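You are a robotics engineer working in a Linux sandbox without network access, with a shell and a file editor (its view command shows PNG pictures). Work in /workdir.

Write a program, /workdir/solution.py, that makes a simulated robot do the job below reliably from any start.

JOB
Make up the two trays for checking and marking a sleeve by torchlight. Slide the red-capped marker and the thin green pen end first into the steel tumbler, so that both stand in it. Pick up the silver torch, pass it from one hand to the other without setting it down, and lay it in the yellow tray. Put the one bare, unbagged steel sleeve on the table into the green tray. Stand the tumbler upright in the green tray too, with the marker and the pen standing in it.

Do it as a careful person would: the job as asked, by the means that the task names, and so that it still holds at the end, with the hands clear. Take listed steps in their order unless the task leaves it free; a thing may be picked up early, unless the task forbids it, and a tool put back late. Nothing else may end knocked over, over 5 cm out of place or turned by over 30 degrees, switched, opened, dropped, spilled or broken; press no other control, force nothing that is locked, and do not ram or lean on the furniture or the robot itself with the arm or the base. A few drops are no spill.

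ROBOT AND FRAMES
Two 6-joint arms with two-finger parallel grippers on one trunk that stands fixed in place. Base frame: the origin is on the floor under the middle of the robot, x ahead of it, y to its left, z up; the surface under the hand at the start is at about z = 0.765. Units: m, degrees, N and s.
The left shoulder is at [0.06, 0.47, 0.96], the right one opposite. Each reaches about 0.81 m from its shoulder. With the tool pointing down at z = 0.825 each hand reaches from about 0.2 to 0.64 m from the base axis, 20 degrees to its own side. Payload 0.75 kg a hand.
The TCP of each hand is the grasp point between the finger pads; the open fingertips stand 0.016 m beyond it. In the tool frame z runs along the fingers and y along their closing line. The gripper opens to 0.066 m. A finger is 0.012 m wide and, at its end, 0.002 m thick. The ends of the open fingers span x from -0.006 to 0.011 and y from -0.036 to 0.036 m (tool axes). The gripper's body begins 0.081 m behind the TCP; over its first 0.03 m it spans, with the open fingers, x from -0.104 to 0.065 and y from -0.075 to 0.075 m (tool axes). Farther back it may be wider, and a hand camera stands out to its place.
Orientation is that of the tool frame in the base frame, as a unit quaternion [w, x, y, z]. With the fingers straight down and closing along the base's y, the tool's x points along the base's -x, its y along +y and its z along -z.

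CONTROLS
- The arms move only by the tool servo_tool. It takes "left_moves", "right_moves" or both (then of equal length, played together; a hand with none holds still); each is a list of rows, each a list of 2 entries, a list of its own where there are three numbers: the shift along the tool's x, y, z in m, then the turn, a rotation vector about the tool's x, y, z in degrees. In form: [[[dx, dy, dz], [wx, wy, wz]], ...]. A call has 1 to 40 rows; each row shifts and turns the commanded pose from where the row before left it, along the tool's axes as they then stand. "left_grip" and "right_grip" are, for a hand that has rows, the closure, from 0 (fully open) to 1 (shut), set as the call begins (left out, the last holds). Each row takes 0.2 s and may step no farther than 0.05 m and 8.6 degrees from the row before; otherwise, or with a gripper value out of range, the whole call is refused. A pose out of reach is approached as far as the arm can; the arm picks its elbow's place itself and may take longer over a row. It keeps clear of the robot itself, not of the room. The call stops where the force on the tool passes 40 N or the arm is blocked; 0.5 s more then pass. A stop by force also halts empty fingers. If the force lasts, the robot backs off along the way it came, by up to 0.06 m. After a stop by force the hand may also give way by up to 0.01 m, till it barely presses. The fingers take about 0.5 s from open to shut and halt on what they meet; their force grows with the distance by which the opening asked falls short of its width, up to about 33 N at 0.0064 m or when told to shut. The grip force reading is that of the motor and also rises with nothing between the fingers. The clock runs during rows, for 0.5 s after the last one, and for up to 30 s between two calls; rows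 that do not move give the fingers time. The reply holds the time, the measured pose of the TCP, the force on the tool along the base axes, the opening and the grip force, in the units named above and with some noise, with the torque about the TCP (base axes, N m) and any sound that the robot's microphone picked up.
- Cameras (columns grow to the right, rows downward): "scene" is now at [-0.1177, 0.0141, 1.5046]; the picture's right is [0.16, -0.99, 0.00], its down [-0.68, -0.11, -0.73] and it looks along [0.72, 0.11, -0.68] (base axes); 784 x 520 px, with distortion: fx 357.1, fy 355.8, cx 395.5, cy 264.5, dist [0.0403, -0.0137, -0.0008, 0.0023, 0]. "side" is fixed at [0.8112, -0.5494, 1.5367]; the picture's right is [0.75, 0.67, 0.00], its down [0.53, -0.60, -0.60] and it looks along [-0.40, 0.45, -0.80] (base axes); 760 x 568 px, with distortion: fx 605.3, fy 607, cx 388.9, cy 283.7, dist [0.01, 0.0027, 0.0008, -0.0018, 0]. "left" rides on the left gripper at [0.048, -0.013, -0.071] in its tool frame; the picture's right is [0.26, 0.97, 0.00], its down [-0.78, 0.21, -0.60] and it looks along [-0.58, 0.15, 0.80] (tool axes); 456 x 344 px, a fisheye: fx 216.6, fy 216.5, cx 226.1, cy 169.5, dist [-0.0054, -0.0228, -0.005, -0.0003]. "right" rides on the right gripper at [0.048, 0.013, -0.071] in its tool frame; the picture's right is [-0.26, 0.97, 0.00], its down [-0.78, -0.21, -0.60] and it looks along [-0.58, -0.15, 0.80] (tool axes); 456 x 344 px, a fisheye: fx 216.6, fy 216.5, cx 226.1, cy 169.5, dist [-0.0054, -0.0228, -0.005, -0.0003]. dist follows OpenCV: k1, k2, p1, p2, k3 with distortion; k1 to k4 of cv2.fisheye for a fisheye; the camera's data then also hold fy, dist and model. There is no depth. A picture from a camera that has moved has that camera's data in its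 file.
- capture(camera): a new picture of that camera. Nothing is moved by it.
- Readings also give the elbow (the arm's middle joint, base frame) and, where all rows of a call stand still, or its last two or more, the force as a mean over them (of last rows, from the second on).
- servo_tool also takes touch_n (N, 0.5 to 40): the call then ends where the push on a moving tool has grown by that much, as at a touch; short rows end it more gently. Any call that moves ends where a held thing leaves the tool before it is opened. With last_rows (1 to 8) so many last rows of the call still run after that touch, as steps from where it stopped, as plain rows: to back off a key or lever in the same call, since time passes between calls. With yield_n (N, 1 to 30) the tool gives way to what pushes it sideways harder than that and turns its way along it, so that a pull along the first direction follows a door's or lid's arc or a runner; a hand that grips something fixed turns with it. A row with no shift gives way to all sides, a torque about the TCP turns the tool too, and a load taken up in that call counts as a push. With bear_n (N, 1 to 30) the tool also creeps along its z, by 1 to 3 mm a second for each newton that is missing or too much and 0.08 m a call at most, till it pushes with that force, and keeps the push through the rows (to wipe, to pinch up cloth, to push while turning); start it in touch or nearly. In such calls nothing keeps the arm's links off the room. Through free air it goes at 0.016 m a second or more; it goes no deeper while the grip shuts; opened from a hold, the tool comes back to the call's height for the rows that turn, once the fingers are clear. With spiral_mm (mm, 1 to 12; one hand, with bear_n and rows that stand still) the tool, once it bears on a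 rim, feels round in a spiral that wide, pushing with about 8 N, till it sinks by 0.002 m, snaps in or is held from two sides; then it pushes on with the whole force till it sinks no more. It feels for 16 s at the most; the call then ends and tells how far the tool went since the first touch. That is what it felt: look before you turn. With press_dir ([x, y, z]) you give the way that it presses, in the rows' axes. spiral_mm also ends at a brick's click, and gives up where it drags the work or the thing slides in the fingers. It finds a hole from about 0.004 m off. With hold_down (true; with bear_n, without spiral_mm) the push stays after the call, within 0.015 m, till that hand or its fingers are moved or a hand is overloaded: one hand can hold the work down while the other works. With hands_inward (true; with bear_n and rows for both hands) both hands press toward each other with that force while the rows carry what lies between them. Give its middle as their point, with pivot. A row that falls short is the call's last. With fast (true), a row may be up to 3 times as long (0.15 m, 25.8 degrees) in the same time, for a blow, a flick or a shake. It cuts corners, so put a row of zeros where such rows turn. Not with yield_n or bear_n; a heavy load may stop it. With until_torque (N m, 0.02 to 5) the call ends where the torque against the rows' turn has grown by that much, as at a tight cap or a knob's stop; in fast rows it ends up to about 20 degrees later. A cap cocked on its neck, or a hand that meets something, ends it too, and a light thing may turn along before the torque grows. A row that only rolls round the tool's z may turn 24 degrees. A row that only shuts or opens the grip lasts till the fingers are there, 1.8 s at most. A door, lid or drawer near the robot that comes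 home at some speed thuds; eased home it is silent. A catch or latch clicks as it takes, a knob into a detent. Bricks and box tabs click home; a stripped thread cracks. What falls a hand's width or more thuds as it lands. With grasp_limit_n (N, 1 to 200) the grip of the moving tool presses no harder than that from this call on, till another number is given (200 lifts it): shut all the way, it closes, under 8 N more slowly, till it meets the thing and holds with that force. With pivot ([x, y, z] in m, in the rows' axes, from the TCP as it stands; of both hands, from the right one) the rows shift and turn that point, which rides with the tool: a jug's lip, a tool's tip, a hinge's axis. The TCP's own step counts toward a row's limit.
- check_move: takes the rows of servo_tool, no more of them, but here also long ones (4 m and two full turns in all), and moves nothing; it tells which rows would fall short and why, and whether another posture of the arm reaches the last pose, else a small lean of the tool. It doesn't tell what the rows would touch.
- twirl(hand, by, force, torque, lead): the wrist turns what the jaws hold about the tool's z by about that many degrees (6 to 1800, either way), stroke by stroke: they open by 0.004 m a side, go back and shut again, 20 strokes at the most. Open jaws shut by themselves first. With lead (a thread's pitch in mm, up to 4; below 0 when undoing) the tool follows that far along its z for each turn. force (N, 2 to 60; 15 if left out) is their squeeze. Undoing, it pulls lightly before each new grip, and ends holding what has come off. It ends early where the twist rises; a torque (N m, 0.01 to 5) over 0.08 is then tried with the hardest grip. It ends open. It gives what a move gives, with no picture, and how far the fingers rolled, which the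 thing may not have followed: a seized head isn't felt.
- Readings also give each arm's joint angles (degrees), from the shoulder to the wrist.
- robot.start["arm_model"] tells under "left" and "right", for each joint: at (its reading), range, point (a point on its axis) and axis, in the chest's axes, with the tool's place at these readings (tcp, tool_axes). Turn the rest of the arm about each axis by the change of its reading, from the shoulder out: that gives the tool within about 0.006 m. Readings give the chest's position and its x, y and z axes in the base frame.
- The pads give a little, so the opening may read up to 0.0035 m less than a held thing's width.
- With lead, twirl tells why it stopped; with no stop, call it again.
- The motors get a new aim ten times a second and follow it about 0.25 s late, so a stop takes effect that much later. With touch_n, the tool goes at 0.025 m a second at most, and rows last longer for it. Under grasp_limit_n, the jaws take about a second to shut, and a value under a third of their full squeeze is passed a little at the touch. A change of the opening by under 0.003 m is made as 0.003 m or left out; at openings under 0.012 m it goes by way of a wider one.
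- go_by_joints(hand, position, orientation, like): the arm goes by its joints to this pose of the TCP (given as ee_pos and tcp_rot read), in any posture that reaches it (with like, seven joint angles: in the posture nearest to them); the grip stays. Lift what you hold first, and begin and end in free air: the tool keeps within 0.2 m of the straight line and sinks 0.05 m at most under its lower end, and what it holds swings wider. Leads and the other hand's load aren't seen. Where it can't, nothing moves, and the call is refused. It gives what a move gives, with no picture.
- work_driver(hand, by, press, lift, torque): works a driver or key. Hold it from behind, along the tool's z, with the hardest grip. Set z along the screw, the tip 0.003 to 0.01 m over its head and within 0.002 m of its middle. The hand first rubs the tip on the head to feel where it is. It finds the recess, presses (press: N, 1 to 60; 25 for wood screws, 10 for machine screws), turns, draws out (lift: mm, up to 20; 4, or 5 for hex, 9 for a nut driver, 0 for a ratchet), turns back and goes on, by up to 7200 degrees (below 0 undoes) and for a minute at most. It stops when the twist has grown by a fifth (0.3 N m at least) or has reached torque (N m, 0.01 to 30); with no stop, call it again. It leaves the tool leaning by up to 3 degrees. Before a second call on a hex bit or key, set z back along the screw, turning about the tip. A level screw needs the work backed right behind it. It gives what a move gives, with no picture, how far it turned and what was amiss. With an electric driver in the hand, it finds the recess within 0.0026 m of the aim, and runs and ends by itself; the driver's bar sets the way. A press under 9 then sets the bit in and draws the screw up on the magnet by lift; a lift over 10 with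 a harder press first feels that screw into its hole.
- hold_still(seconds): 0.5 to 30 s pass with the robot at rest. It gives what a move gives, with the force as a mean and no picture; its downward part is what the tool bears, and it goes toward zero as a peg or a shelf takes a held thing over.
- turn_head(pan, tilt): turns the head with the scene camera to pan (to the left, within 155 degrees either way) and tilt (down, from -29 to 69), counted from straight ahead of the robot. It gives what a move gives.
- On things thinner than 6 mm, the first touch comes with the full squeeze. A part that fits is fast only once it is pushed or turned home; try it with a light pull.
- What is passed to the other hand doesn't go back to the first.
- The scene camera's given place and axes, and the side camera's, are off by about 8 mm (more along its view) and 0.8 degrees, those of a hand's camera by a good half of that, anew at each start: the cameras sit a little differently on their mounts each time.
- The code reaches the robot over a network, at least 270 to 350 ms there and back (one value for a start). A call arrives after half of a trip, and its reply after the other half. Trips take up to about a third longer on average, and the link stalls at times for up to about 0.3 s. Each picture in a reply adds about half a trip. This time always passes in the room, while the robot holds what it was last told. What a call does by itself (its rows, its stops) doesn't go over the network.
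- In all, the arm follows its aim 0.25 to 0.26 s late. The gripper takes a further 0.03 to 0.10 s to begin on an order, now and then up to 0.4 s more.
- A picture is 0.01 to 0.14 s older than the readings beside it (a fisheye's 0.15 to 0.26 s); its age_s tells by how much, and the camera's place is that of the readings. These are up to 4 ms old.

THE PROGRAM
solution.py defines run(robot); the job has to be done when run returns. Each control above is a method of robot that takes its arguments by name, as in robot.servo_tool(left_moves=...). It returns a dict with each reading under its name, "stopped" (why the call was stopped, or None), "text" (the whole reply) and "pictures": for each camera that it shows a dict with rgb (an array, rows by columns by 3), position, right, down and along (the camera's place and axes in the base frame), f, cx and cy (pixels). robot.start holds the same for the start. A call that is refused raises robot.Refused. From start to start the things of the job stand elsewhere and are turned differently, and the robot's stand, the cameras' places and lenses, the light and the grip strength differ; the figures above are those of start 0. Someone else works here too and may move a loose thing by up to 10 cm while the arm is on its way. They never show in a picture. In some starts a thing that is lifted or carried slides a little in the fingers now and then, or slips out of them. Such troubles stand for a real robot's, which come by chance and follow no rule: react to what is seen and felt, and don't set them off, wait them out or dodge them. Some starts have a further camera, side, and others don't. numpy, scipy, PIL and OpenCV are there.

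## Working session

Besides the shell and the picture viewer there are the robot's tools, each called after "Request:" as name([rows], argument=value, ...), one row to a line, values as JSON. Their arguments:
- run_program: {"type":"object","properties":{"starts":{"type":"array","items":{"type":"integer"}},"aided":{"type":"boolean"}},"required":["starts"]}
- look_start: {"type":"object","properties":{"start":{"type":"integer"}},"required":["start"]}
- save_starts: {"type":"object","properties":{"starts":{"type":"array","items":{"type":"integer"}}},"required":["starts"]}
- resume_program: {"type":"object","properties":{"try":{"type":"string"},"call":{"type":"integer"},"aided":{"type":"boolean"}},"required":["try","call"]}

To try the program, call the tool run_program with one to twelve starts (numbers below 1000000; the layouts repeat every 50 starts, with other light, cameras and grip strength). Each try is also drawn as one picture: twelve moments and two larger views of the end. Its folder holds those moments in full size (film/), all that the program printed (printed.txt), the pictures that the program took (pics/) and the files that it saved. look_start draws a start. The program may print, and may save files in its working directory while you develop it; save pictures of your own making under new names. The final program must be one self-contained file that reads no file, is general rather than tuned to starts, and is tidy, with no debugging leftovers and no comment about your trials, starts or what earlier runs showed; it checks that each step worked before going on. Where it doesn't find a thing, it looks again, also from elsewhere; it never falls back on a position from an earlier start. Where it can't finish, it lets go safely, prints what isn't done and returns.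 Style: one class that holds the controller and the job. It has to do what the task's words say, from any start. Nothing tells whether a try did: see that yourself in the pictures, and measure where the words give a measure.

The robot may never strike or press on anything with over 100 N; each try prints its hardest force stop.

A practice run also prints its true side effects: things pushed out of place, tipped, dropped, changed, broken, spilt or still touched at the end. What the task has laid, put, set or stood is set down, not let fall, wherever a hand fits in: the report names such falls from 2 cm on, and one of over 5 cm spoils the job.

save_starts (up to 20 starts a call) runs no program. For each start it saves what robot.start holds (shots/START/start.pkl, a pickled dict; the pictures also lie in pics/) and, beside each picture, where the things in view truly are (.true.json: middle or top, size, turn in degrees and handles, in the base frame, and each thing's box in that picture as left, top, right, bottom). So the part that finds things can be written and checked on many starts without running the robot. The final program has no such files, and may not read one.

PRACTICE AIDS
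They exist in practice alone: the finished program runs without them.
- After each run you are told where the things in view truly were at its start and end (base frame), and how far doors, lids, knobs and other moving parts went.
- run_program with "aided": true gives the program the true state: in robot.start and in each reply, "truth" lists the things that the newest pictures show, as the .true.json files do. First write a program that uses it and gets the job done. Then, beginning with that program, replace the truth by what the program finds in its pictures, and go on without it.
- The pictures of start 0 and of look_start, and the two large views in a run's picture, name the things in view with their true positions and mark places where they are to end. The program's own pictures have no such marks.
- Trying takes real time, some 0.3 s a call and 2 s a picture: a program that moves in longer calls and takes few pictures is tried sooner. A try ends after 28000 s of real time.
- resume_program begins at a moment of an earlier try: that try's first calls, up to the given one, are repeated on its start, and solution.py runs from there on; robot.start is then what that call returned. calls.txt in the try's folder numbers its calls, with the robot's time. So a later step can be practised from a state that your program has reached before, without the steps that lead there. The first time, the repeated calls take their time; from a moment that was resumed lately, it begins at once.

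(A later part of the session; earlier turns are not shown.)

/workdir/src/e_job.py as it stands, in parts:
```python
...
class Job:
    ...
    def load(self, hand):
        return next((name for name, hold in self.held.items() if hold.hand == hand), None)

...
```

```bash
cd /workdir && sed -n 1,345p src/e_job.py
```

```text
# --------------------------------------------------------------------- job

GOALS = {"marker": "tumbler", "pen": "tumbler", "torch": "yellow tray", "sleeve": "green tray", "tumbler": "green tray"}
MIDDLE = "middle of the table"
ATTEMPTS = 6
PARKED = {hand: pose(SHOULDER[hand] + (0.22, 0, 0.10), DOWN) for hand in HANDS}
HEAD_VIEWS = ((0, 48), (-25, 52), (25, 52))
WORK_X, WORK_Y, STORE_X = (0.27, 0.76), (-0.8, 0.8), 0.67
# Standard deviations of twists: the errors of a camera's place, and how a hand's error wanders.
HEAD_ERROR = np.r_[0.008, 0.008, 0.008, [1.0 * DEG] * 3]
HAND_ERROR = np.r_[0.004, 0.004, 0.004, [3.0 * DEG] * 3]
HAND_DRIFT = np.r_[0.004, 0.004, 0.004, [1.0 * DEG] * 3]
MOUNT_ERROR = np.r_[0.0045, 0.0035, 0.0045, [0.4 * DEG] * 3]
MODEL_ERROR = np.r_[0.001, 0.001, 0.001, [1.2 * DEG] * 3]


class Setback(Exception):
    """A move or a step did not work; it may on another go."""


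class Job:
    """The controller of both arms, what it knows of the table, and the steps of the job."""

    def __init__(self, robot):
        self.robot, self.reading = robot, robot.start
        self.lag = {hand: (LAG_RISING + LAG_FALLING) / 2 for hand in HANDS}
        self.mount, self.last_view, self.last_posture = {}, {}, {}
        # The filter's state: an error twist for each camera, then x, y and yaw of each thing.
        sizes = {"scene": 6, "left": 6, "right": 6, **dict.fromkeys(SHAPES, 3)}
        self.part = {name: np.arange(end - sizes[name], end) for name, end in zip(sizes, np.cumsum(list(sizes.values())))}
        self.state = np.zeros(sum(sizes.values()))
        self.cov = np.diag(np.r_[HEAD_ERROR, HAND_ERROR, HAND_ERROR, np.ones(3 * len(SHAPES))] ** 2)
        self.resting = set()    # things whose place on the table or in a tray is known
        self.held = {}          # thing: its hand, its pose in the tool's frame, the opening that frees it
        self.standing = {}      # pen: its pose in the tumbler's frame
        self.torch_taker = None

    # ------------------------------------------------------- what is where

    def read_pose(self, hand):
        w, *xyz = self.reading[f"{hand}_tcp_rot"]
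        return pose(self.reading[f"{hand}_ee_pos"], Rotation.from_quat([*xyz, w]).as_matrix())

    def tool(self, hand):
        """The tool's true pose, as far as its error is known."""
        return twisted(self.read_pose(hand), self.state[self.part[hand]])

    def angles(self, hand, poses):
        """The joint angles that truly bring the tool to these poses."""
        return joints(hand, twisted(poses, -self.state[self.part[hand]]))

    def opening(self, hand):
        return self.reading[f"{hand}_grip_width"]

    def load(self, hand):
        return next((name for name, hold in self.held.items() if hold.hand == hand), None)

    def known(self):
        return [name for name in SHAPES if name in self.resting or name in self.held or name in self.standing]

    def tray_under(self, point):
        return next((tray for tray in TRAYS if tray in self.resting
                     and (abs(carry(inverse(self.pose_of(tray)), point[None])[0, :2]) < TRAY_FOOT).all()), None)

    def pose_of(self, name):
        if name in self.held:
            return self.tool(self.held[name].hand) @ self.held[name].pose
        if name in self.standing:
            return self.pose_of("tumbler") @ self.standing[name]
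        x, y, yaw = self.state[self.part[name]]
        raised = name not in TRAYS and self.tray_under(vec(x, y, TABLE)) is not None
        return resting(name, x, y, yaw, TABLE + TRAY_FLOOR * raised)

    def skin(self, name):
        """Points on a thing and on all that stands in it, in its own frame."""
        contents = [carry(at, SHAPES[pen].skin) for pen, at in self.standing.items() if name == "tumbler"]
        return np.vstack([SHAPES[name].skin, *contents])

    def note_resting(self, name, at, doubt):
        """Start a thing's place afresh, within doubt metres of that pose."""
        part, flat = self.part[name], at @ inverse(SHAPES[name].rest)
        heading = flat[:2, 0] if name not in PENS + ("torch",) else at[:2, 2]
        self.state[part] = *at[:2, 3], np.arctan2(heading[1], heading[0])
        self.cov[part], self.cov[:, part] = 0, 0
        self.cov[part, part] = np.array([doubt, doubt, 10 * doubt]) ** 2
        self.resting.add(name)

    def is_done(self, name):
        if name in PENS:
            return name in self.standing
        if name not in self.resting or GOALS[name] not in self.resting:
            return False
        skin = carry(inverse(self.pose_of(GOALS[name])) @ self.pose_of(name), SHAPES[name].skin)
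        low = skin[skin[:, 2] < TRAY_HEIGHT]
        return bool((abs(low[:, :2]) < TRAY_RIM).all()) and (name != "torch" or self.torch_taker is not None)

    # ------------------------------------------------------------- looking

    def calibrate(self, hand):
        """Find how the hand's camera sits on its mount from where it sees the open fingers."""
        picture = self.robot.start["pictures"][hand]
        view = analyse(picture)
        view.pose = inverse(self.read_pose(hand)) @ view.pose
        fingers = fit(view, OPEN_FINGERS, np.eye(4), np.diag(MOUNT_ERROR))
        self.mount[hand] = inverse(fingers.pose) @ view.pose if fingers.score > 0.6 else view.pose

    def drift(self, hand):
        """A hand's error changes with its posture: forget as much of it as the arm has moved."""
        posture, part = joints(hand, self.read_pose(hand)), self.part[hand]
        moved = np.linalg.norm((posture - self.last_posture.get(hand, posture)) * (1, 1, 1, 0.5, 0.5, 0.3))
        kept = np.exp(-0.02 - moved / 1.5)
        self.state[part[:3]] *= kept
        self.cov[part[:3]] *= kept
        self.cov[:, part[:3]] *= kept
        self.cov[part, part] += (1 - kept ** 2) * HAND_DRIFT ** 2
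        self.last_posture[hand] = posture

    def aim(self, view):
        """Give the view its camera's pose, as far as the errors are known."""
        if view.camera in HANDS:
            view.pivot = self.tool(view.camera)
            view.pose = view.pivot @ self.mount[view.camera]
        else:
            view.pivot = view.pose = twisted(camera_pose(view.lens), self.state[self.part["scene"]])

    def uncover(self, view, name):
        """Mark the part of the view in which neither hands nor nearer things hide this thing."""
        def away(thing):
            return np.linalg.norm(carry(self.pose_of(thing), SHAPES[thing].skin).mean(0) - view.pose[:3, 3])

        view.free = view.clear.copy()
        for thing in self.known():
            if thing != name and thing not in TRAYS and thing not in self.standing:
                if name not in self.known() or away(thing) < away(name) + 0.1 * (name in TRAYS):
                    hide(view, carry(self.pose_of(thing), SHAPES[thing].skin))

    def take_view(self, camera):
        view = analyse(self.robot.capture(camera=camera)["pictures"][camera])
        view.camera = camera
        if camera in HANDS:
            self.drift(camera)
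        self.aim(view)
        for hand in HANDS:
            for side, sections in itertools.product((-1, 1), (np.s_[:32], np.s_[28:])):
                hide(view, carry(self.tool(hand), finger_points(side, self.opening(hand))[sections]))
            if hand != camera:
                hide(view, carry(self.tool(hand), HAND_BODY))
        view.clear = view.free
        self.last_view[camera] = view
        return view

    def sight_resting(self, view, name):
        """Fit a thing near its known place, and let the filter learn from it."""
        at, form = self.pose_of(name), SHAPES[name]
        link = np.zeros((6, len(self.state)))
        link[:, self.part[view.camera]] = -np.eye(6)
        link[:3, self.part[view.camera][3:]] = np.cross(np.eye(3), at[:3, 3] - view.pivot[:3, 3])
        link[[0, 1, 5], self.part[name]] = 1
        depth = 0.012 * (at[:3, 3] - view.pose[:3, 3])
        doubt = link @ self.cov @ link.T + np.diag(MODEL_ERROR ** 2)
        doubt[:3, :3] += np.outer(depth, depth)
        found = fit(view, form, at, np.linalg.cholesky(doubt).T)
        if found.score < form.sure or found.strain > 4.5:
            return False
        gain = self.cov @ link.T @ np.linalg.inv(np.eye(6) + found.info @ doubt)
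        self.state += gain @ found.pull
        self.cov -= gain @ found.info @ link @ self.cov
        self.cov = (self.cov + self.cov.T) / 2
        self.aim(view)
        return True

    def discover(self, view, name):
        """Search all of the table that the view shows well. Things beyond STORE_X are stock."""
        form, step = SHAPES[name], 0.008 + 0.004 * (name in TRAYS)
        x, y = grid(np.arange(WORK_X[0], STORE_X if name == "sleeve" else WORK_X[1], step), np.arange(*WORK_Y, step))
        points = vec(x, y, TABLE + 0.012)
        near = np.linalg.norm(points - view.pose[:3, 3], axis=1) < (0.42 if view.camera in HANDS else 1.3)
        near &= promising(view, form, points)
        if not near.any():
            return False
        place, yaw = grid(np.flatnonzero(near), np.arange(0, form.period or 1, 12) * DEG)
        fits = [found for found in search(view, form, resting(name, x[place], y[place], yaw), step)
                if found.share > 0.55 and found.score > form.sure + 0.05]
        if fits:
            self.standing.pop(name, None)
            self.note_resting(name, fits[0].pose, 0.02)
        return bool(fits) and self.sight_resting(view, name)

    def sight_held(self, view, name):
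        """Fit a thing in the fingers, where it may have slid or swung."""
        hold, at = self.held[name], self.pose_of(name)
        tool = self.tool(hold.hand)
        sizes = (0.005, 0.001, 0.004, 0.015, 0.08, 0.015) if hold.hand == view.camera else (0.007,) * 3 + (0.05,) * 3
        spread = np.kron(np.eye(2), tool[:3, :3].T) * np.reshape(sizes, (6, 1))
        spread[:, :3] += np.cross(spread[:, 3:], at[:3, 3] - tool[:3, 3])
        found = fit(view, SHAPES[name], at, spread, partial=True)
        if found.score < SHAPES[name].sure:
            return False
        hold.pose = inverse(tool) @ found.pose
        return True

    def sight_standing(self, view, name):
        """Fit a pen in the tumbler, by what shows of it above the rim and through the mouth."""
        tumbler, form = self.pose_of("tumbler"), SHAPES[name]
        mouth = Record(lens=view.lens, pose=view.pose, free=np.ones_like(view.free))
        hide(mouth, carry(tumbler, 0.034 * circle(24) + TUMBLER_HEIGHT * UP), 0)
        view.free = view.clear.copy()
        hide(view, carry(tumbler, SHAPES["tumbler"].skin), 0)
        view.free = np.maximum(view.free, view.clear * (1 - mouth.free))
        poses = tumbler @ leaning(name)
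        best = poses[agreement(view, form, poses, 3, partial=True)[0].argmax()]
        found = fit(view, form, best, np.diag([0.003, 0.003, 0.002, 0.04, 0.04, 0.0]), partial=True)
        if found.score < form.sure:
            return False
        self.standing[name] = inverse(tumbler) @ found.pose
        return True

    def look(self, camera, wanted=None):
        """Take a picture and better the places of all that it shows. Gives the names of what is seen."""
        view, seen = self.take_view(camera), set()
        for name in self.held:
            self.uncover(view, name)
            if (self.held[name].hand == camera or name == wanted) and self.sight_held(view, name):
                seen.add(name)
        if wanted in self.resting:
            self.cov[self.part[wanted], self.part[wanted]] += np.array([0.003, 0.003, 0.03]) ** 2
        missing = []
        for name in SHAPES:
            if name not in self.held and name not in self.standing:
                self.uncover(view, name)
                share = self.share(view, name) if name in self.resting else 0
                if share > 0.35 and self.sight_resting(view, name):
                    seen.add(name)
                elif share > 0.8 or name == wanted or name not in self.resting:
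                    missing.append(name)
        for name in missing:
            self.uncover(view, name)
            if self.discover(view, name):
                seen.add(name)
        if "tumbler" in seen:
            seen.update(name for name in list(self.standing) if self.sight_standing(view, name))
        return seen

    def share(self, view, name):
        at = self.pose_of(name)
        if view.camera in HANDS and np.linalg.norm(at[:3, 3] - view.pose[:3, 3]) > 0.42:
            return 0
        return agreement(view, SHAPES[name], at[None])[1][0]

    def inspect(self, hand, name, near):
        """Look at a thing from a pose that is shifted from near no more than a good view needs."""
        steps = np.arange(-3, 4) * 0.04
        shifts = vec(*grid(steps, steps, (0, 0.04, 0.08)))
        poses, at = shifted(near, shifts), self.pose_of(name)
        view = self.last_view[hand]
        blank = Record(lens=view.lens, pose=self.mount[hand], free=lens_mask(view.lens))
        for side in (-1, 1):
            hide(blank, finger_points(side, self.opening(hand)), 8)
        if self.load(hand):
            hide(blank, carry(self.held[self.load(hand)].pose, SHAPES[self.load(hand)].skin), 8)
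        places = pixels(view.lens, carry(inverse(poses @ self.mount[hand]) @ at, self.skin(name)))
        hidden = 1 - sample(blank.free, places).mean(1)
        costs = 8 * np.linalg.norm(shifts, axis=1) + 6 * hidden + 0.3 * joint_cost(self.angles(hand, poses))
        costs[self.reach_cost(hand, poses[:, None]) > IMPOSSIBLE] = IMPOSSIBLE
        best, _ = cheapest(costs, lambda some: self.passing_cost(hand, poses[some]), 40)
        if best is None:
            raise Setback(f"the {hand} hand finds no place to look at the {name} from")
        self.travel(hand, poses[best])
        return self.look(hand, name)

    def locate(self, names):
        """Find these things afresh: with the head, turning it if need be, then with the hands."""
        self.resting.difference_update(names)
        for hand in HANDS:
            self.park(hand)
        for pan, tilt in HEAD_VIEWS:
            if np.abs(np.subtract(self.reading["head pan, tilt"], (pan, tilt))).max() > 1:
                self.reading = self.robot.turn_head(pan=pan, tilt=tilt)
                self.cov[self.part["scene"], self.part["scene"]] += (HEAD_ERROR / 2) ** 2
            self.look("scene")
            if self.resting.issuperset(names):
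                return
        for hand, swing in itertools.product(HANDS, (55, 25, -5)):
            self.park(other(hand))
            axes = about_z(swing * DEG * (1 if hand == "right" else -1))
            self.travel(hand, pose(SHOULDER[hand] + axes @ (0.38, 0, 0.05), axes @ DOWN))
            self.look(hand)
            if self.resting.issuperset(names):
                return
        raise Setback("cannot find the " + " or the ".join(name for name in names if name not in self.resting))

    # -------------------------------------------------------------- moving

    def room(self, hand, points, skip):
        """The least distance from each set of points to the other hand and to the things not skipped."""
        room = np.full(points.shape[:-1], 0.05)
        low, high = points.reshape(-1, 3).min(0) - 0.16, points.reshape(-1, 3).max(0) + 0.16
        for name in self.known():
            at = self.pose_of(name)
            if name not in skip and not (name in self.standing and "tumbler" in skip) \
                    and (low < at[:3, 3]).all() and (at[:3, 3] < high).all():
                room = np.minimum(room, distance(name, at, points) + 0.004 * (name in self.standing))
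        partner = self.tool(other(hand))
        if (low - 0.1 < partner[:3, 3]).all() and (partner[:3, 3] < high + 0.1).all():
            tree = cKDTree(carry(partner, hand_points(self.opening(other(hand)))))
            room = np.minimum(room, tree.query(points, distance_upper_bound=0.06)[0] - 0.005)
        return room.min(-1)

    def hand_room(self, hand, poses, gap, skip=()):
        """The room around the hand at these poses; its fingertips may touch the table."""
        local = hand_points(gap)
        points = carry(poses, local)
        height = points[..., 2] - TABLE + np.maximum(0.013 - 0.6 * (TIP_Z - local[..., 2]), 0)
        return np.minimum(self.room(hand, points, skip), height.min(-1))

    def passing_cost(self, hand, poses):
        """The cost of bringing the hand, as it is and with its load, through these poses."""
        name = self.load(hand)
        room = self.hand_room(hand, poses, self.opening(hand), [name])
        if name:
            points = carry(poses @ self.held[name].pose, self.skin(name))
            room = np.minimum.reduce([room, self.room(hand, points, [name]), points[..., 2].min(-1) - TABLE])
        return pinch_cost(room, 0.03)

    def reach_cost(self, hand, stations):
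        """The cost for the arm of passing each row of tool poses in turn."""
        angles = self.angles(hand, stations)
        return joint_cost(angles).max(-1) + 2 * (np.diff(angles, axis=-2)[..., 3:] ** 2).sum((-1, -2))

    def command(self, hand, rows, gap=None):
        grip = {} if gap is None else {f"{hand}_grip": float(np.clip(1 - gap / WIDEST, 0, 1))}
        for first in range(0, len(rows), 40):
            self.reading = self.robot.servo_tool(**{f"{hand}_moves": rows[first:first + 40]}, **grip)
            if self.reading["stopped"]:
                self.lag[hand] = (LAG_RISING + LAG_FALLING) / 2
                raise Setback(f"the {hand} hand was stopped: {self.reading['stopped']}")

    def set_grip(self, hand, gap):
        self.command(hand, [[[0, 0, 0], [0, 0, 0]]], gap)

    def follow(self, hand, via, pace, gap=None):
        """Move through these joint angles, easing in and out, by pace metres a row at most.
        Each joint's command leads it by its lag."""
```

```bash
cd /workdir && sed -n 346,700p src/e_job.py; cat src/z_dev.py
```

```text
        path = between(np.vstack([joints(hand, self.read_pose(hand)), via]), np.linspace(0, 1, 300))
        aims = [path[0] - self.lag[hand]]
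        for angles, step in zip(path[1:], np.diff(path, axis=0)):
            settled = np.where(step > 0, LAG_RISING, LAG_FALLING)
            self.lag[hand] = settled + (self.lag[hand] - settled) * np.exp(-abs(step) / (0.06 * DEG))
            aims.append(angles - self.lag[hand])
        shifts, turns = row_steps(forward(hand, np.array(aims)))
        rows = np.maximum(np.linalg.norm(shifts, axis=1) / pace, np.linalg.norm(turns, axis=1) / 7.5)
        marks = np.r_[0, np.cumsum(rows)]
        eased = marks[-1] * (1 - np.cos(np.linspace(0, np.pi, int(marks[-1] * np.pi / 2) + 3))) / 2
        self.command(hand, np.stack(row_steps(forward(hand, between(np.array(aims), eased, marks))), 1).tolist(), gap)

    def slide(self, hand, goal, pace=0.015, gap=None):
        """Move the tool to a pose along a straight line."""
        start = self.tool(hand)
        twist = np.r_[goal[:3, 3] - start[:3, 3], turn_of(goal[:3, :3] @ start[:3, :3].T)]
        via = self.angles(hand, twisted(start, np.linspace(0, 1, 11)[:, None] * twist))
        if np.abs(np.diff(via, axis=0)).max() > 25 * DEG:
            raise Setback(f"the {hand} wrist cannot follow the line")
        self.follow(hand, via[1:], pace, gap)

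    def travel(self, hand, goal, gap=None):
        """Move the tool to a pose through free air, rising no higher than it takes to keep clear."""
        ends = np.stack([self.tool(hand), goal])
        upward = UP + 0.3 * unit((SHOULDER[hand] - ends[:, :3, 3]) * (1, 1, 0))
        routes = []
        for top in (0, 0.86, 0.89, 0.92, 0.95, 0.98, 1.02, 1.06):
            raised = shifted(ends, np.maximum(top - ends[:, 2, 3], 0)[:, None] * upward)
            via = self.angles(hand, np.stack([ends[0], *raised, ends[1]]))
            path = between(via, np.r_[np.linspace(0, 1, 6), np.linspace(1, 2, 30), np.linspace(2, 3, 6)] / 3)
            poses = twisted(forward(hand, path), self.state[self.part[hand]])
            steps = np.linalg.norm(np.diff(poses[:, :3, 3], axis=0), axis=1) + 0.03 * abs(np.diff(path, axis=0)).max(1)
            cost = steps @ (1 + 4 * self.passing_cost(hand, poses[1:])) + 0.03 * joint_cost(via).sum()
            routes.append((cost, top, via))
        self.follow(hand, min(routes)[2][1:], 0.03 if self.load(hand) else 0.04, gap)

    def park(self, hand):
        if np.linalg.norm(self.tool(hand)[:3, 3] - PARKED[hand][:3, 3]) > 0.04:
            self.travel(hand, PARKED[hand])

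    def draw_in(self, hand):
        """Park from the start, before the table is known: in towards the shoulder first, then round."""
        start, parked = joints(hand, self.read_pose(hand)), joints(hand, PARKED[hand])
        self.follow(hand, [np.r_[start[0], parked[1:5], start[5]], parked], 0.04, WIDEST)

    # ------------------------------------------------------------ planning

    def targets(self, name, goal):
        """Poses in which a thing may be set down at a goal, their costs, and how high above it starts."""
        if goal == "tumbler":
            towards, lean, aside, end = grid(np.arange(24) * 15 * DEG, DEG * np.array([5, 11, 16]), (-1, 0, 1), (-1, 1))
            aside = aside * (0.016 - SHAPES[name].rest[2, 3]) * bool(self.standing)
            foot = (about_z(towards) @ vec(-0.04 * np.tan(lean), aside, 0)[..., None])[..., 0]
            poses = self.pose_of(goal) @ in_tumbler(name, foot, towards, lean, end)
            return Record(poses=poses, cost=0.2 * (end > 0), rise=0.11)
        if goal == MIDDLE:
            yaws = np.arange(12) * 30 * DEG
            x, y, yaw = grid(np.arange(0.37, 0.5, 0.03), np.arange(-0.15, 0.16, 0.03), yaws)
            poses = resting(name, x, y, yaw)
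            room = self.room("left", carry(poses, SHAPES[name].skin), [name])
            cost = 25 * (np.hypot(x - SHOULDER["left"][0], abs(y) + SHOULDER["left"][1]) - 0.56) + pinch_cost(room, 0.05)
            return Record(poses=poses, cost=cost, rise=0.055)
        if name == "torch":
            aside, yaw, roll = grid((-0.02, -0.01, 0, 0.01, 0.02), (0, np.pi), np.arange(48) * 7.5 * DEG)
            poses = resting(name, 0, aside, yaw, TRAY_FLOOR) @ pose(0 * UP, about_z(roll))
            return Record(poses=self.pose_of(goal) @ poses, cost=15 * abs(aside), rise=0.055)
        along, yaw = grid(np.array([-1, 1]) * (0.040 if name == "sleeve" else 0.043), np.arange(24) * 15 * DEG)
        cost = np.zeros(len(yaw))
        if name == "sleeve":
            far_end = carry(self.pose_of(goal), vec(-along, 0, 0))
            cost = 20 * np.maximum(np.min([np.linalg.norm((far_end - at)[:, :2], axis=1) for at in SHOULDER.values()], 0) - 0.55, 0)
        return Record(poses=self.pose_of(goal) @ resting(name, along, 0, yaw, TRAY_FLOOR), cost=cost, rise=0.055)

    def put_costs(self, hand, name, targets, grips):
        """The arm's cost for each grip (rows) at each target (columns), and the tool's poses there."""
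        tools = targets.poses @ grips[:, None]
        costs = np.full(tools.shape[:2], IMPOSSIBLE)
        upright = tools[..., 2, 2] < (-0.85 if name == "torch" else 0) + 0.15 * (name == "torch")
        ends = tools[upright]
        costs[upright] = self.reach_cost(hand, np.stack([shifted(ends, targets.rise * UP), ends, backed(ends, 0.07)], 1))
        return costs + targets.cost, tools

    def plan_put(self, hand, name, goal, grips, gaps, grip_costs):
        """The best way to set a thing down with one of these grips, or None."""
        targets = self.targets(name, goal)
        costs, tools = self.put_costs(hand, name, targets, grips)
        costs += grip_costs[:, None] + self.detour(hand, tools) * (self.load(hand) == name)

        def crowding(some):
            grip, target = np.unravel_index(some, costs.shape)
            ends, rises = tools[grip, target], targets.rise * np.array([0, 0.2, 0.5, 1])[:, None] * UP
            stations = np.stack([shifted(ends, rises[1]), ends, backed(ends, 0.02), backed(ends, 0.05)], 1)
            load = carry(shifted(targets.poses[target][:, None], rises), SHAPES[name].skin)
            return (pinch_cost(self.hand_room(hand, stations, gaps[grip][:, None], [name]).min(1), 0.012)
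                    + pinch_cost(self.room(hand, load, [name]).min(1) + 0.002, 0.012))

        best, cost = cheapest(costs.ravel(), crowding)
        if best is None:
            return None
        grip, target = np.unravel_index(best, costs.shape)
        return Record(hand=hand, cost=cost, grip=grip, end=tools[grip, target], rise=targets.rise)

    def detour(self, hand, poses):
        """A small cost for being far from the arm's present posture, so that plans stay put."""
        return 0.25 * np.abs(self.angles(hand, poses) - joints(hand, self.read_pose(hand))).sum(-1)

    def plan_pick(self, hand, name, goal):
        """The best grasp of a thing from which the hand can also set it down at the goal, or None."""
        grasps = TAKE_OVER if name in self.held else GRASPS[name]
        grips = grasps.poses
        if name in self.held:
            facing = inverse(self.held[name].pose)[:2, 2]
            grips = pose(0 * UP, about_z(np.arctan2(facing[1], facing[0]))) @ grips
        ends = self.pose_of(name) @ grips
        stations = np.stack([backed(ends, by) for by in (0.07, 0.03, 0.012, 0)] + [shifted(ends, 0.05 * UP)], 1)
        costs = grasps.cost + self.reach_cost(hand, stations) + self.detour(hand, ends)
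        some = np.flatnonzero(costs < IMPOSSIBLE)
        if len(some):
            costs[some] += pinch_cost(self.hand_room(hand, stations[some, :4], grasps.gap[some, None]).min(1), 0.012)
        some = np.argsort(costs)[:min(120, (costs < IMPOSSIBLE).sum())]
        if not len(some):
            return None
        put = self.plan_put(hand, name, goal, grips[some], grasps.gap[some], costs[some]) if goal \
            else Record(grip=0, cost=costs[some[0]])
        if put is None:
            return None
        best = some[put.grip]
        return Record(hand=hand, cost=put.cost, end=ends[best], grip=grips[best], gap=grasps.gap[best])

    def plan_carry(self, name, goal, hands=HANDS):
        """The best pick by any of these hands, or None."""
        plans = [self.plan_pick(hand, name, goal) for hand in hands]
        return min(filter(None, plans), key=lambda plan: plan.cost, default=None)

    def plan_pass(self, giver):
        """The tool's pose in which the giver best offers the torch: low, level and in the clear."""
        taker, hold = other(giver), self.held["torch"]
        facing = inverse(hold.pose)[:2, 2]
        own_roll = pose(0 * UP, about_z(np.arctan2(facing[1], facing[0])))
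        x, y, z, yaw, back, roll = grid((0.36, 0.40, 0.44, 0.48), np.arange(-3, 4) * 0.04, (0.84, 0.88, 0.92, 0.97),
                                        DEG * np.array([-25, 0, 25]), (0, np.pi), DEG * np.array([-65, -50, 50, 65]))
        poses = pose(vec(x, y, z), about_z(yaw + back) @ about_y(np.pi / 2) @ about_z(roll))
        offers = poses @ inverse(own_roll) @ inverse(hold.pose)
        costs = 12 * (z - 0.84) + self.reach_cost(giver, np.stack([offers, backed(offers, 0.07)], 1))
        some = np.flatnonzero(costs < IMPOSSIBLE)
        takes = poses[some, None] @ TAKE_OVER.poses
        later = self.put_costs(taker, "torch", self.targets("torch", GOALS["torch"]), TAKE_OVER.poses)[0].min(1)
        taking = self.reach_cost(taker, np.stack([backed(takes, 0.07), takes], 2)) + TAKE_OVER.cost + later
        taking[takes[..., 2, 2] > -0.2] = IMPOSSIBLE
        takes = takes[np.arange(len(some)), taking.argmin(1)]

        def crowding(few):
            stations = np.stack([takes[few], backed(takes[few], 0.07)], 1)
            return (pinch_cost(self.hand_room(taker, stations, WIDEST, ["torch"]).min(1), 0.03)
                    + self.passing_cost(giver, offers[some[few]])
                    + pinch_cost(self.hand_room(giver, backed(offers[some[few]], 0.06), WIDEST, ["torch"]), 0.02))

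        best, _ = cheapest(costs[some] + taking.min(1), crowding) if len(some) else (None, None)
        if best is None:
            raise Setback("there is no room to pass the torch")
        return offers[some[best]]

    # --------------------------------------------------------------- steps

    def approach(self, hand, name, goal):
        """Close in on a thing, looking and planning anew, till the hand is just before its grasp."""
        stand_off = 0.08 if name in self.held else 0.15
        for _ in range(6):
            plan = self.plan_pick(hand, name, goal)
            if plan is None:
                raise Setback(f"the {hand} hand finds no grasp of the {name}")
            before = backed(plan.end, 0.06)
            if stand_off < 0.06 and np.linalg.norm(self.tool(hand)[:3, 3] - before[:3, 3]) < 0.05 \
                    and np.linalg.norm(turn_of(self.tool(hand)[:3, :3].T @ before[:3, :3])) < 20 * DEG:
                return plan
            near = backed(plan.end, max(stand_off, 0.065))
            if name not in self.inspect(hand, name, near):
                if name not in self.held:
                    self.resting.discard(name)
                raise Setback(f"the {name} is not where it was")
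            stand_off = 0.065 if stand_off > 0.1 else 0
        raise Setback(f"the {hand} hand does not get settled before the {name}")

    def grasp(self, hand, name, goal):
        """Close the fingers on a thing. Gives the record of the hold."""
        if self.opening(hand) < WIDEST - 0.004:
            self.set_grip(hand, WIDEST)
        plan = self.approach(hand, name, goal)
        self.slide(hand, backed(plan.end, 0.035), 0.02, plan.gap)
        self.slide(hand, plan.end, 0.010)
        short = (plan.end[:3, 3] - self.tool(hand)[:3, 3]) @ plan.end[:3, 2]
        if short > 0.008:
            raise Setback(f"the {hand} hand met something before the {name}")
        self.set_grip(hand, 0)
        least, most = GRIP_WIDTHS[name]
        if not least <= self.opening(hand) <= most:
            raise Setback(f"the {hand} hand closed to {self.opening(hand):.3f} m on the {name}")
        return Record(hand=hand, pose=inverse(plan.grip), gap=plan.gap)

    def pick(self, hand, name, goal):
        self.park(other(hand))
        self.held[name] = self.grasp(hand, name, goal)
        self.resting.discard(name)
        self.slide(hand, shifted(self.tool(hand), 0.05 * UP))
        if name not in self.look(hand):
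            raise Setback(f"the {name} did not come up with the {hand} hand")

    def pass_torch(self):
        giver = self.held["torch"].hand
        taker = other(giver)
        self.travel(giver, self.plan_pass(giver))
        if "torch" not in self.look(giver):
            raise Setback(f"the torch is no longer in the {giver} hand")
        self.held["torch"] = self.grasp(taker, "torch", GOALS["torch"])
        self.torch_taker = taker
        self.set_grip(giver, WIDEST)
        self.slide(giver, backed(self.tool(giver), 0.07))
        self.park(giver)
        if "torch" not in self.look(taker):
            raise Setback(f"the torch did not stay in the {taker} hand")

    def put(self, name, goal):
        """Set the held thing down at the goal, let go, draw back and look whether it is there."""
        hold = self.held[name]
        hand = hold.hand

        def plan_now():
            plan = self.plan_put(hand, name, goal, inverse(hold.pose)[None], np.array([hold.gap]), np.zeros(1))
            if plan is None:
                raise Setback(f"the {hand} hand finds no way to set the {name} down")
            return plan, shifted(plan.end, plan.rise * UP)

        plan, above = plan_now()
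        for _ in range(3 * (goal != MIDDLE)):
            expected = self.pose_of(goal)
            seen = self.inspect(hand, goal, above)
            if not {name, goal} <= seen:
                raise Setback(f"the {hand} hand does not see the {goal if name in seen else name}")
            plan, above = plan_now()
            if np.linalg.norm((self.pose_of(goal) - expected)[:3, 3]) < 0.03:
                break
        self.travel(hand, above)
        self.slide(hand, shifted(plan.end, (plan.rise - 0.012) * UP), 0.01)
        self.slide(hand, shifted(plan.end, -0.002 * UP), 0.012)
        if self.tool(hand)[2, 3] - plan.end[2, 3] > 0.008:
            raise Setback(f"the {name} met something on its way down")
        self.release(name, goal)
        if goal != MIDDLE and name not in self.inspect(hand, "tumbler" if name in PENS else name, self.tool(hand)):
            raise Setback(f"the {name} is not seen in the {goal}")

    def release(self, name, goal):
        at, hold = self.pose_of(name), self.held.pop(name)
        if goal == "tumbler":
            self.standing[name] = inverse(self.pose_of(goal)) @ at
        else:
            self.note_resting(name, at, 0.005)
        self.set_grip(hold.hand, hold.gap)
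        self.slide(hold.hand, backed(self.tool(hold.hand), 0.07))
        self.set_grip(hold.hand, WIDEST)

    def advance(self, name):
        """Take the next step that brings a thing nearer to its goal."""
        goal = GOALS[name]
        lost = [thing for thing in (name, goal) if thing not in self.known()]
        if lost:
            self.locate(lost)
        if name == "torch" and self.torch_taker is None:
            if name not in self.held:
                giver = "left" if self.pose_of(goal)[1, 3] < self.pose_of("green tray")[1, 3] else "right"
                if not self.plan_pick(giver, name, None):
                    return self.relay(name)
                self.pick(giver, name, None)
            self.pass_torch()
        if name not in self.held:
            plan = self.plan_carry(name, goal, [self.torch_taker] if name == "torch" else HANDS)
            if plan is None:
                return self.relay(name)
            self.pick(plan.hand, name, goal)
        self.put(name, goal)

    def relay(self, name):
        """Move a thing to where both hands reach it."""
        plan = self.plan_carry(name, MIDDLE)
        if plan is None:
            raise Setback(f"neither hand can take the {name}")
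        self.pick(plan.hand, name, MIDDLE)
        self.put(name, MIDDLE)

    def recover(self):
        """After a setback: open empty hands, draw back, and check what the hands still hold."""
        for hand in HANDS:
            name = self.load(hand)
            if np.linalg.norm(self.tool(hand)[:3, 3] - PARKED[hand][:3, 3]) < 0.04 and not name:
                continue
            if name and name not in self.look(hand):
                del self.held[name]
                name = None
            if name:
                self.slide(hand, shifted(self.tool(hand), 0.04 * UP))
            else:
                self.set_grip(hand, max(self.opening(hand), 0.03))
                self.slide(hand, backed(self.tool(hand), 0.05))

    def deliver(self, name):
        for _ in range(ATTEMPTS):
            if self.is_done(name):
                return
            try:
                self.advance(name)
            except Setback as setback:
                print(f"Setback: {setback}.")
                self.recover()

    def run(self):
        for hand in HANDS:
            self.calibrate(hand)
            self.last_view[hand] = analyse(self.robot.start["pictures"][hand])
        for hand in HANDS:
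            self.draw_in(hand)
        self.locate(list(SHAPES))
        plans = [self.plan_carry(name, GOALS[name]) for name in PENS + ("tumbler",)]
        if not all(plans):
            self.relay("tumbler")
        for name in GOALS:
            self.deliver(name)
        for hand in HANDS:
            self.park(hand)
        print("Not done:", [name for name in GOALS if not self.is_done(name)])


def run(robot):
    Job(robot).run()


# ================= development tail
import pickle, time, traceback
STAGE = "snap"
NAMES={'marker pen':'marker','pen':'pen','torch':'torch','bare steel sleeve':'sleeve','steel tumbler':'tumbler','green bore-ok tray':'green tray','yellow sample tray':'yellow tray'}
_fit=fit; FITS=[]
def fit(view,form,at,spread,partial=False):
    f=_fit(view,form,at,spread,partial); FITS.append((form,at,f)); return f
def r1(v,k=1): return np.round(np.asarray(v,float),k).tolist()
class Spy:
    def __init__(s,robot): s._r=robot; s.n=0; s.truth={}; s.start=robot.start; s.Refused=robot.Refused
    def __getattr__(s,k):
        f=getattr(s._r,k)
        def g(**kw):
            s.n+=1; r=f(**kw)
            if k=='capture': s.truth={NAMES[t['name']]:t for t in r.get('truth') or [] if t['name'] in NAMES and 'centre' in t}
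            return r
        return g
class Dev(Job):
    def __init__(s,robot):
        s.out=open('log.txt','w'); s.rec=[]; s.t0=time.time(); super().__init__(Spy(robot))
    def log(s,*a): print(f'[{s.robot.n}]',*a,file=s.out,flush=True)
    def rep(s,tag,hand,goal):
        t=s.tool(hand); s.log(tag,hand,r1(goal[:3,3],3),'err',r1((t-goal)[:3,3]*1000),r1(turn_of(t[:3,:3]@goal[:3,:3].T)/DEG),'q',r1(joints(hand,s.read_pose(hand))/DEG,0),'F',s.reading[hand+'_contact_force'],'w',s.opening(hand),s.reading[hand+'_grasp_force'])
    def slide(s,hand,goal,*a,**k):
        try: super().slide(hand,goal,*a,**k)
        finally: s.rep('slide',hand,goal)
    def travel(s,hand,goal,*a,**k):
        try: super().travel(hand,goal,*a,**k)
        finally: s.rep('travel',hand,goal)
    def set_grip(s,hand,gap):
        super().set_grip(hand,gap); s.log('grip',hand,round(gap,3),'->',s.opening(hand),s.reading[hand+'_grasp_force'])
    def command(s,hand,rows,gap=None):
        try: super().command(hand,rows,gap)
        except Setback as e: s.log('STOP',e); raise
    def plan_pick(s,hand,name,goal):
        p=super().plan_pick(hand,name,goal); s.log('plan_pick',hand,name,goal,p and (round(p.cost,2),'gap',p.gap,'z',r1(p.end[:3,2],2))); return p
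    def recover(s):
        s.log('RECOVER',traceback.format_exc().strip().split('\n')[-1]); super().recover()
    def take_view(s,camera):
        s.v=super().take_view(camera); return s.v
    def look(s,camera,wanted=None):
        before=pickle.dumps({k:getattr(s,k) for k in('reading','state','cov','resting','held','standing','mount','last_posture','torch_taker') if k!='reading' or 'pictures' not in s.reading or not s.reading['pictures']})
        del FITS[:]; seen=super().look(camera,wanted); v=s.v; T=s.robot.truth
        s.rec.append(dict(n=s.robot.n,camera=camera,wanted=wanted,before=before,pic={k:x for k,x in v.lens.items() if k!='rgb'},truth=T,seen=seen,tool={h:s.tool(h) for h in HANDS},at={n:s.pose_of(n) for n in s.known()},pose=v.pose))
        e=s.state[s.part[camera]]; s.log('LOOK',camera,wanted,'d',r1(e[:3]*1000),'e',r1(e[3:]/DEG))
        im=cv2.resize(v.lens['rgb'][...,::-1],None,fx=2,fy=2,interpolation=cv2.INTER_CUBIC); m=cv2.resize(v.clear,None,fx=2,fy=2,interpolation=cv2.INTER_NEAREST)==0; im[m,0]=im[m,0]//2+50
        for n in SHAPES:
            F=[f for form,at,f in FITS if form is SHAPES[n]]
            if not F: continue
            txt=''
            if n in s.known():
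                at=s.pose_of(n); c=carry(at,np.array([[0,0,SHAPES[n].walls[[0,-1],0].mean()]]))[0]
                if n in T: txt=f"est-true {r1((c-T[n]['centre'])*1000)} tilt {T[n].get('tilt')}"
                if n in s.held: h=s.held[n].pose; txt+=f' held {r1(h[:3,3]*1000)} axis {r1(h[:3,2],3)}'
                P=marks(v,SHAPES[n],at)[0]
                for u in pixels(v.lens,carry(inverse(v.pose)@at,P)): cv2.circle(im,tuple((((u+.5)*2-.5)*8).round().astype(int).tolist()),8,(255,0,255) if n in seen else (0,255,255),-1,cv2.LINE_AA,3)
            s.log('    ',n,'ok' if n in seen else 'MISS',[(round(float(f.score),2),round(float(f.share),2),round(float(f.strain),1)) for f in (F if len(F)<3 else F[:1]+sorted(F[1:-1],key=lambda f:-f.score)[:2]+F[-1:])],txt)
        cv2.imwrite(f'o{s.robot.n:03d}_{camera}.jpg',im)
        return seen
    def locate(s,names):
        if STAGE=='snap':
            s.reading=s.robot.turn_head(pan=0,tilt=48); s.robot.capture(camera='scene'); raise SystemExit
        super().locate(names)
        if STAGE=='survey': raise SystemExit
    def deliver(s,name):
        s.log('=====',name); super().deliver(name)
        if STAGE==name: raise SystemExit
def run(robot):
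    j=Dev(robot)
    try: j.run()
    except SystemExit: pass
    except Exception: j.log(traceback.format_exc()); print(traceback.format_exc()[-700:])
    pickle.dump(j.rec,open('rec.pkl','wb')); j.log('time',j.reading['time_s'],time.time()-j.t0)
```

View /workdir/start0/pics/000_scene.png

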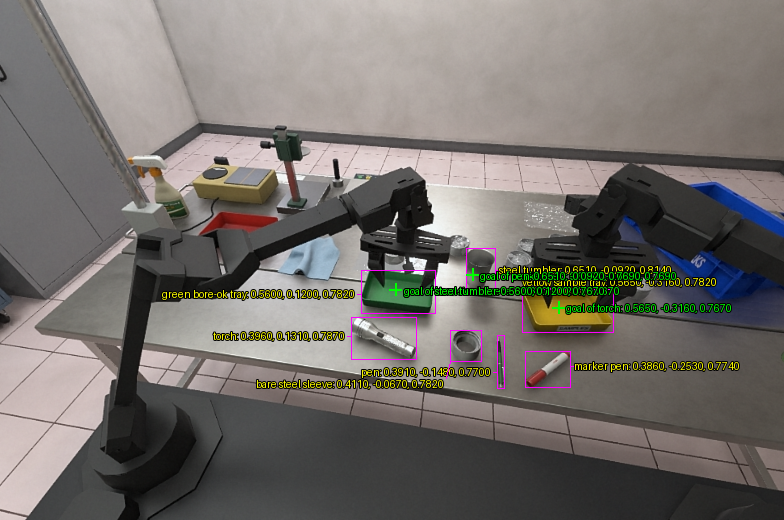

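```bash
cd /workdir && cat ev0.py; cat ev2.py; cat mont.py; python3 -c "
import pickle
s=pickle.load(open('shots/0/start.pkl','rb')); print([k for k in s]); 
"; ls shots/0 shots/0/pics; head -c 1500 shots/0/pics/000_scene.true.json
```

```text
import sys,time,json,pickle,glob
from sol import *
from mont import mont
np.set_printoptions(precision=2,suppress=True,linewidth=170)
NAMES={'marker pen':'marker','pen':'pen','torch':'torch','bare steel sleeve':'sleeve','steel tumbler':'tumbler','green bore-ok tray':'green tray','yellow sample tray':'yellow tray'}
def truth_of(L):
    return {NAMES[t['name']]:resting(NAMES[t['name']],*t['centre'][:2],t['yaw']*DEG) for t in L if t['name'] in NAMES and 'centre' in t}
def start_truth(s):
    T={}
    for c in('scene','left','right','side'): T.update(truth_of(json.load(open(f'shots/{s%50}/pics/000_{c}.true.json'))['things']))
    return T
def loadpic(f):
    p=json.load(open(f[:-3]+'json')); p={k:np.array(v) if isinstance(v,list) else v for k,v in p.items()}; p['rgb']=cv2.imread(f)[...,::-1].copy(); return p
def draw(view,things,sc=2,im=None,col=(255,0,255)):
    if im is None:
        im=cv2.resize(view.lens['rgb'][...,::-1],None,fx=sc,fy=sc,interpolation=cv2.INTER_CUBIC)
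    for n,at in things.items():
        P=marks(view,SHAPES[n],at)[0]
        for u in pixels(view.lens,carry(inverse(view.pose)@at,P)): cv2.circle(im,tuple((((u+.5)*sc-.5)*8).round().astype(int).tolist()),8,col,-1,cv2.LINE_AA,3)
    return im
def crop(view,im,at,sc,size):
    u=pixels(view.lens,carry(inverse(view.pose),at[None,:3,3]))[0]*sc
    return cv2.getRectSubPix(im,size,(float(u[0]),float(u[1])))
def heads():
    return [(int(f.split('start')[1].split('/')[0]),f) for f in sorted(glob.glob('runs/00[78]_*/pics/*_scene.png')) if '/000_' not in f]
from ev0 import *
import sol
def job_discover(v,n):
    form,step=SHAPES[n],0.008+0.004*(n in TRAYS)
    x,y=grid(np.arange(WORK_X[0],WORK_X[1],step),np.arange(*WORK_Y,step)); local=carry(inverse(v.pose),vec(x,y,TABLE+.01))
    near=promising(v,form,vec(x,y,TABLE+.012))
    place,yaw=grid(np.flatnonzero(near),np.arange(0,form.period or 1,12)*DEG)
    return search(v,form,resting(n,x[place],y[place],yaw),step,12)
names=sys.argv[1].split(',')
for a in sys.argv[2:]: exec(a,sol.__dict__)
ims=[]; ST={}
for s,f in heads():
    v=analyse(loadpic(f)); T=start_truth(s); out=[]
    if s==57: T['sleeve']=T['sleeve']+0; T['sleeve'][:2,3]+=(-.015,.008)
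    for n in names:
        t0=time.time(); F=job_discover(v,n); d=[np.linalg.norm((g.pose-T[n])[:3,3]) for g in F]
        good=[g for g,e in zip(F,d) if e<.025 and g.pose[:3,2]@T[n][:3,2]>.95 or n in TRAYS and e<.03]; bad=[g for g in F if not any(g is h for h in good) and g.share>.55]
        out.append(f"{n} true {good[0].score if good else 0:.2f} false "+' '.join(f"{b.score:.2f}@{b.pose[0,3]-T[n][0,3]:.2f},{b.pose[1,3]-T[n][1,3]:.2f}" for b in bad[:2])+f' t{time.time()-t0:.0f}')
        ST.setdefault(n,[]).append((good[0].score if good else 0,max([b.score for b in bad if np.linalg.norm((b.pose-T[n])[:3,3])>.04] or [0]),max([b.score for b in bad if np.linalg.norm((b.pose-T[n])[:3,3])<=.04] or [0]),time.time()-t0))
        ims.append(crop(v,draw(v,{n:F[0].pose},4),F[0].pose,4,(340,260)))
    if 0: print(s,round(v.floor,2),' | '.join(out))
mont(ims,'v/a.png',5)

for n,v in ST.items():
    v=np.array(v); print(n,'true',v[:,0],'\n   far false',v[:,1],'\n   near false',v[:,2],'t',v[:,3].mean().round(1))
import sys,cv2,numpy as np
def mont(files,out,cols,scale=1.0,crop=None):
    ims=[]
    for f in files:
        im=cv2.imread(f) if isinstance(f,str) else f
        if crop: im=im[crop[1]:crop[3],crop[0]:crop[2]]
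        im=cv2.resize(im,None,fx=scale,fy=scale,interpolation=cv2.INTER_AREA if scale<1 else cv2.INTER_CUBIC)
        if isinstance(f,str): cv2.putText(im,'/'.join(f.split('/')[-3:]).replace('pics/',''),(3,12),0,0.4,(0,255,255),1)
        ims.append(im)
    h=max(i.shape[0] for i in ims); w=max(i.shape[1] for i in ims)
    rows=(len(ims)+cols-1)//cols
    M=np.zeros((rows*h,cols*w,3),np.uint8)
    for k,i in enumerate(ims): M[k//cols*h:k//cols*h+i.shape[0],k%cols*w:k%cols*w+i.shape[1]]=i
    cv2.imwrite(out,M)
if __name__=='__main__':
    mont(sys.argv[4:],sys.argv[1],int(sys.argv[2]),float(sys.argv[3]))
['stopped', 'text', 'time_s', 'left_ee_pos', 'left_tcp_rot', 'left_contact_force', 'left_wrist_torque', 'left_grip_width', 'left_grasp_force', 'left_joint angles', 'left_elbow', 'right_ee_pos', 'right_tcp_rot', 'right_contact_force', 'right_wrist_torque', 'right_grip_width', 'right_grasp_force', 'right_joint angles', 'right_elbow', 'chest position', 'chest axes', 'head pan, tilt', 'pictures', 'arm_model']
shots/0:
pics
start.pkl

shots/0/pics:
000_left.json
000_left.png
000_left.true.json
000_right.json
000_right.png
000_right.true.json
000_scene.json
000_scene.png
000_scene.true.json
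000_side.json
000_side.png
000_side.true.json
{"time_s": 0.0, "things": [{"name": "marker pen", "centre": [0.386, -0.253, 0.774], "size": [0.135, 0.02, 0.018], "yaw": 135.0, "tilt": 0, "foot_top_z": [0.765, 0.783], "box": [525, 351, 570, 387]}, {"name": "tumbler", "top": [0.651, -0.092, 0.769], "size": [0.038, 0.038], "yaw": -68.0}, {"name": "pen", "centre": [0.391, -0.148, 0.77], "size": [0.142, 0.012, 0.01], "yaw": 0.0, "tilt": 0, "foot_top_z": [0.765, 0.775], "box": [497, 335, 504, 388]}, {"name": "torch", "centre": [0.396, 0.131, 0.787], "size": [0.167, 0.044, 0.044], "yaw": 70.0, "tilt": 0, "foot_top_z": [0.765, 0.809], "handles": [[0.389, 0.109, 0.783]], "box": [351, 317, 416, 359]}, {"name": "yellow sample tray", "top": [0.565, -0.316, 0.767], "size": [0.17, 0.1], "yaw": -79.0}, {"name": "bare steel sleeve", "centre": [0.411, -0.067, 0.782], "size": [0.068, 0.068, 0.035], "yaw": -111.0, "tilt": 0, "foot_top_z": [0.765, 0.8], "box": [450, 330, 481, 361]}, {"name": "green bore-ok tray", "top": [0.56, 0.12, 0.767], "size": [0.17, 0.1], "yaw": 90.0}, {"name": "steel tumbler", "centre": [0.651, -0.092, 0.814], "size": [0.076, 0.074, 0.097], "yaw": -68.0, "tilt": 0, "foot_top_z": [0.765, 0.862], "box": [466, 248, 495, 289]}, {"name": "green bore-ok tray", "centre": [0.56, 0.12, 0.782], "size": [0.19, 0.12, 0.035], "yaw": 90.0, "tilt": 0, "foot_top_z": [0.765, 0.8], "box": [361, 270, 435, 313]}, {"name": "yellow sample tray", "centre": [0.565, -0.316, 0.782], "size": [0.19, 0.12, 0.035], "yaw": -79.0, "tilt": 0, "foot_to
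```

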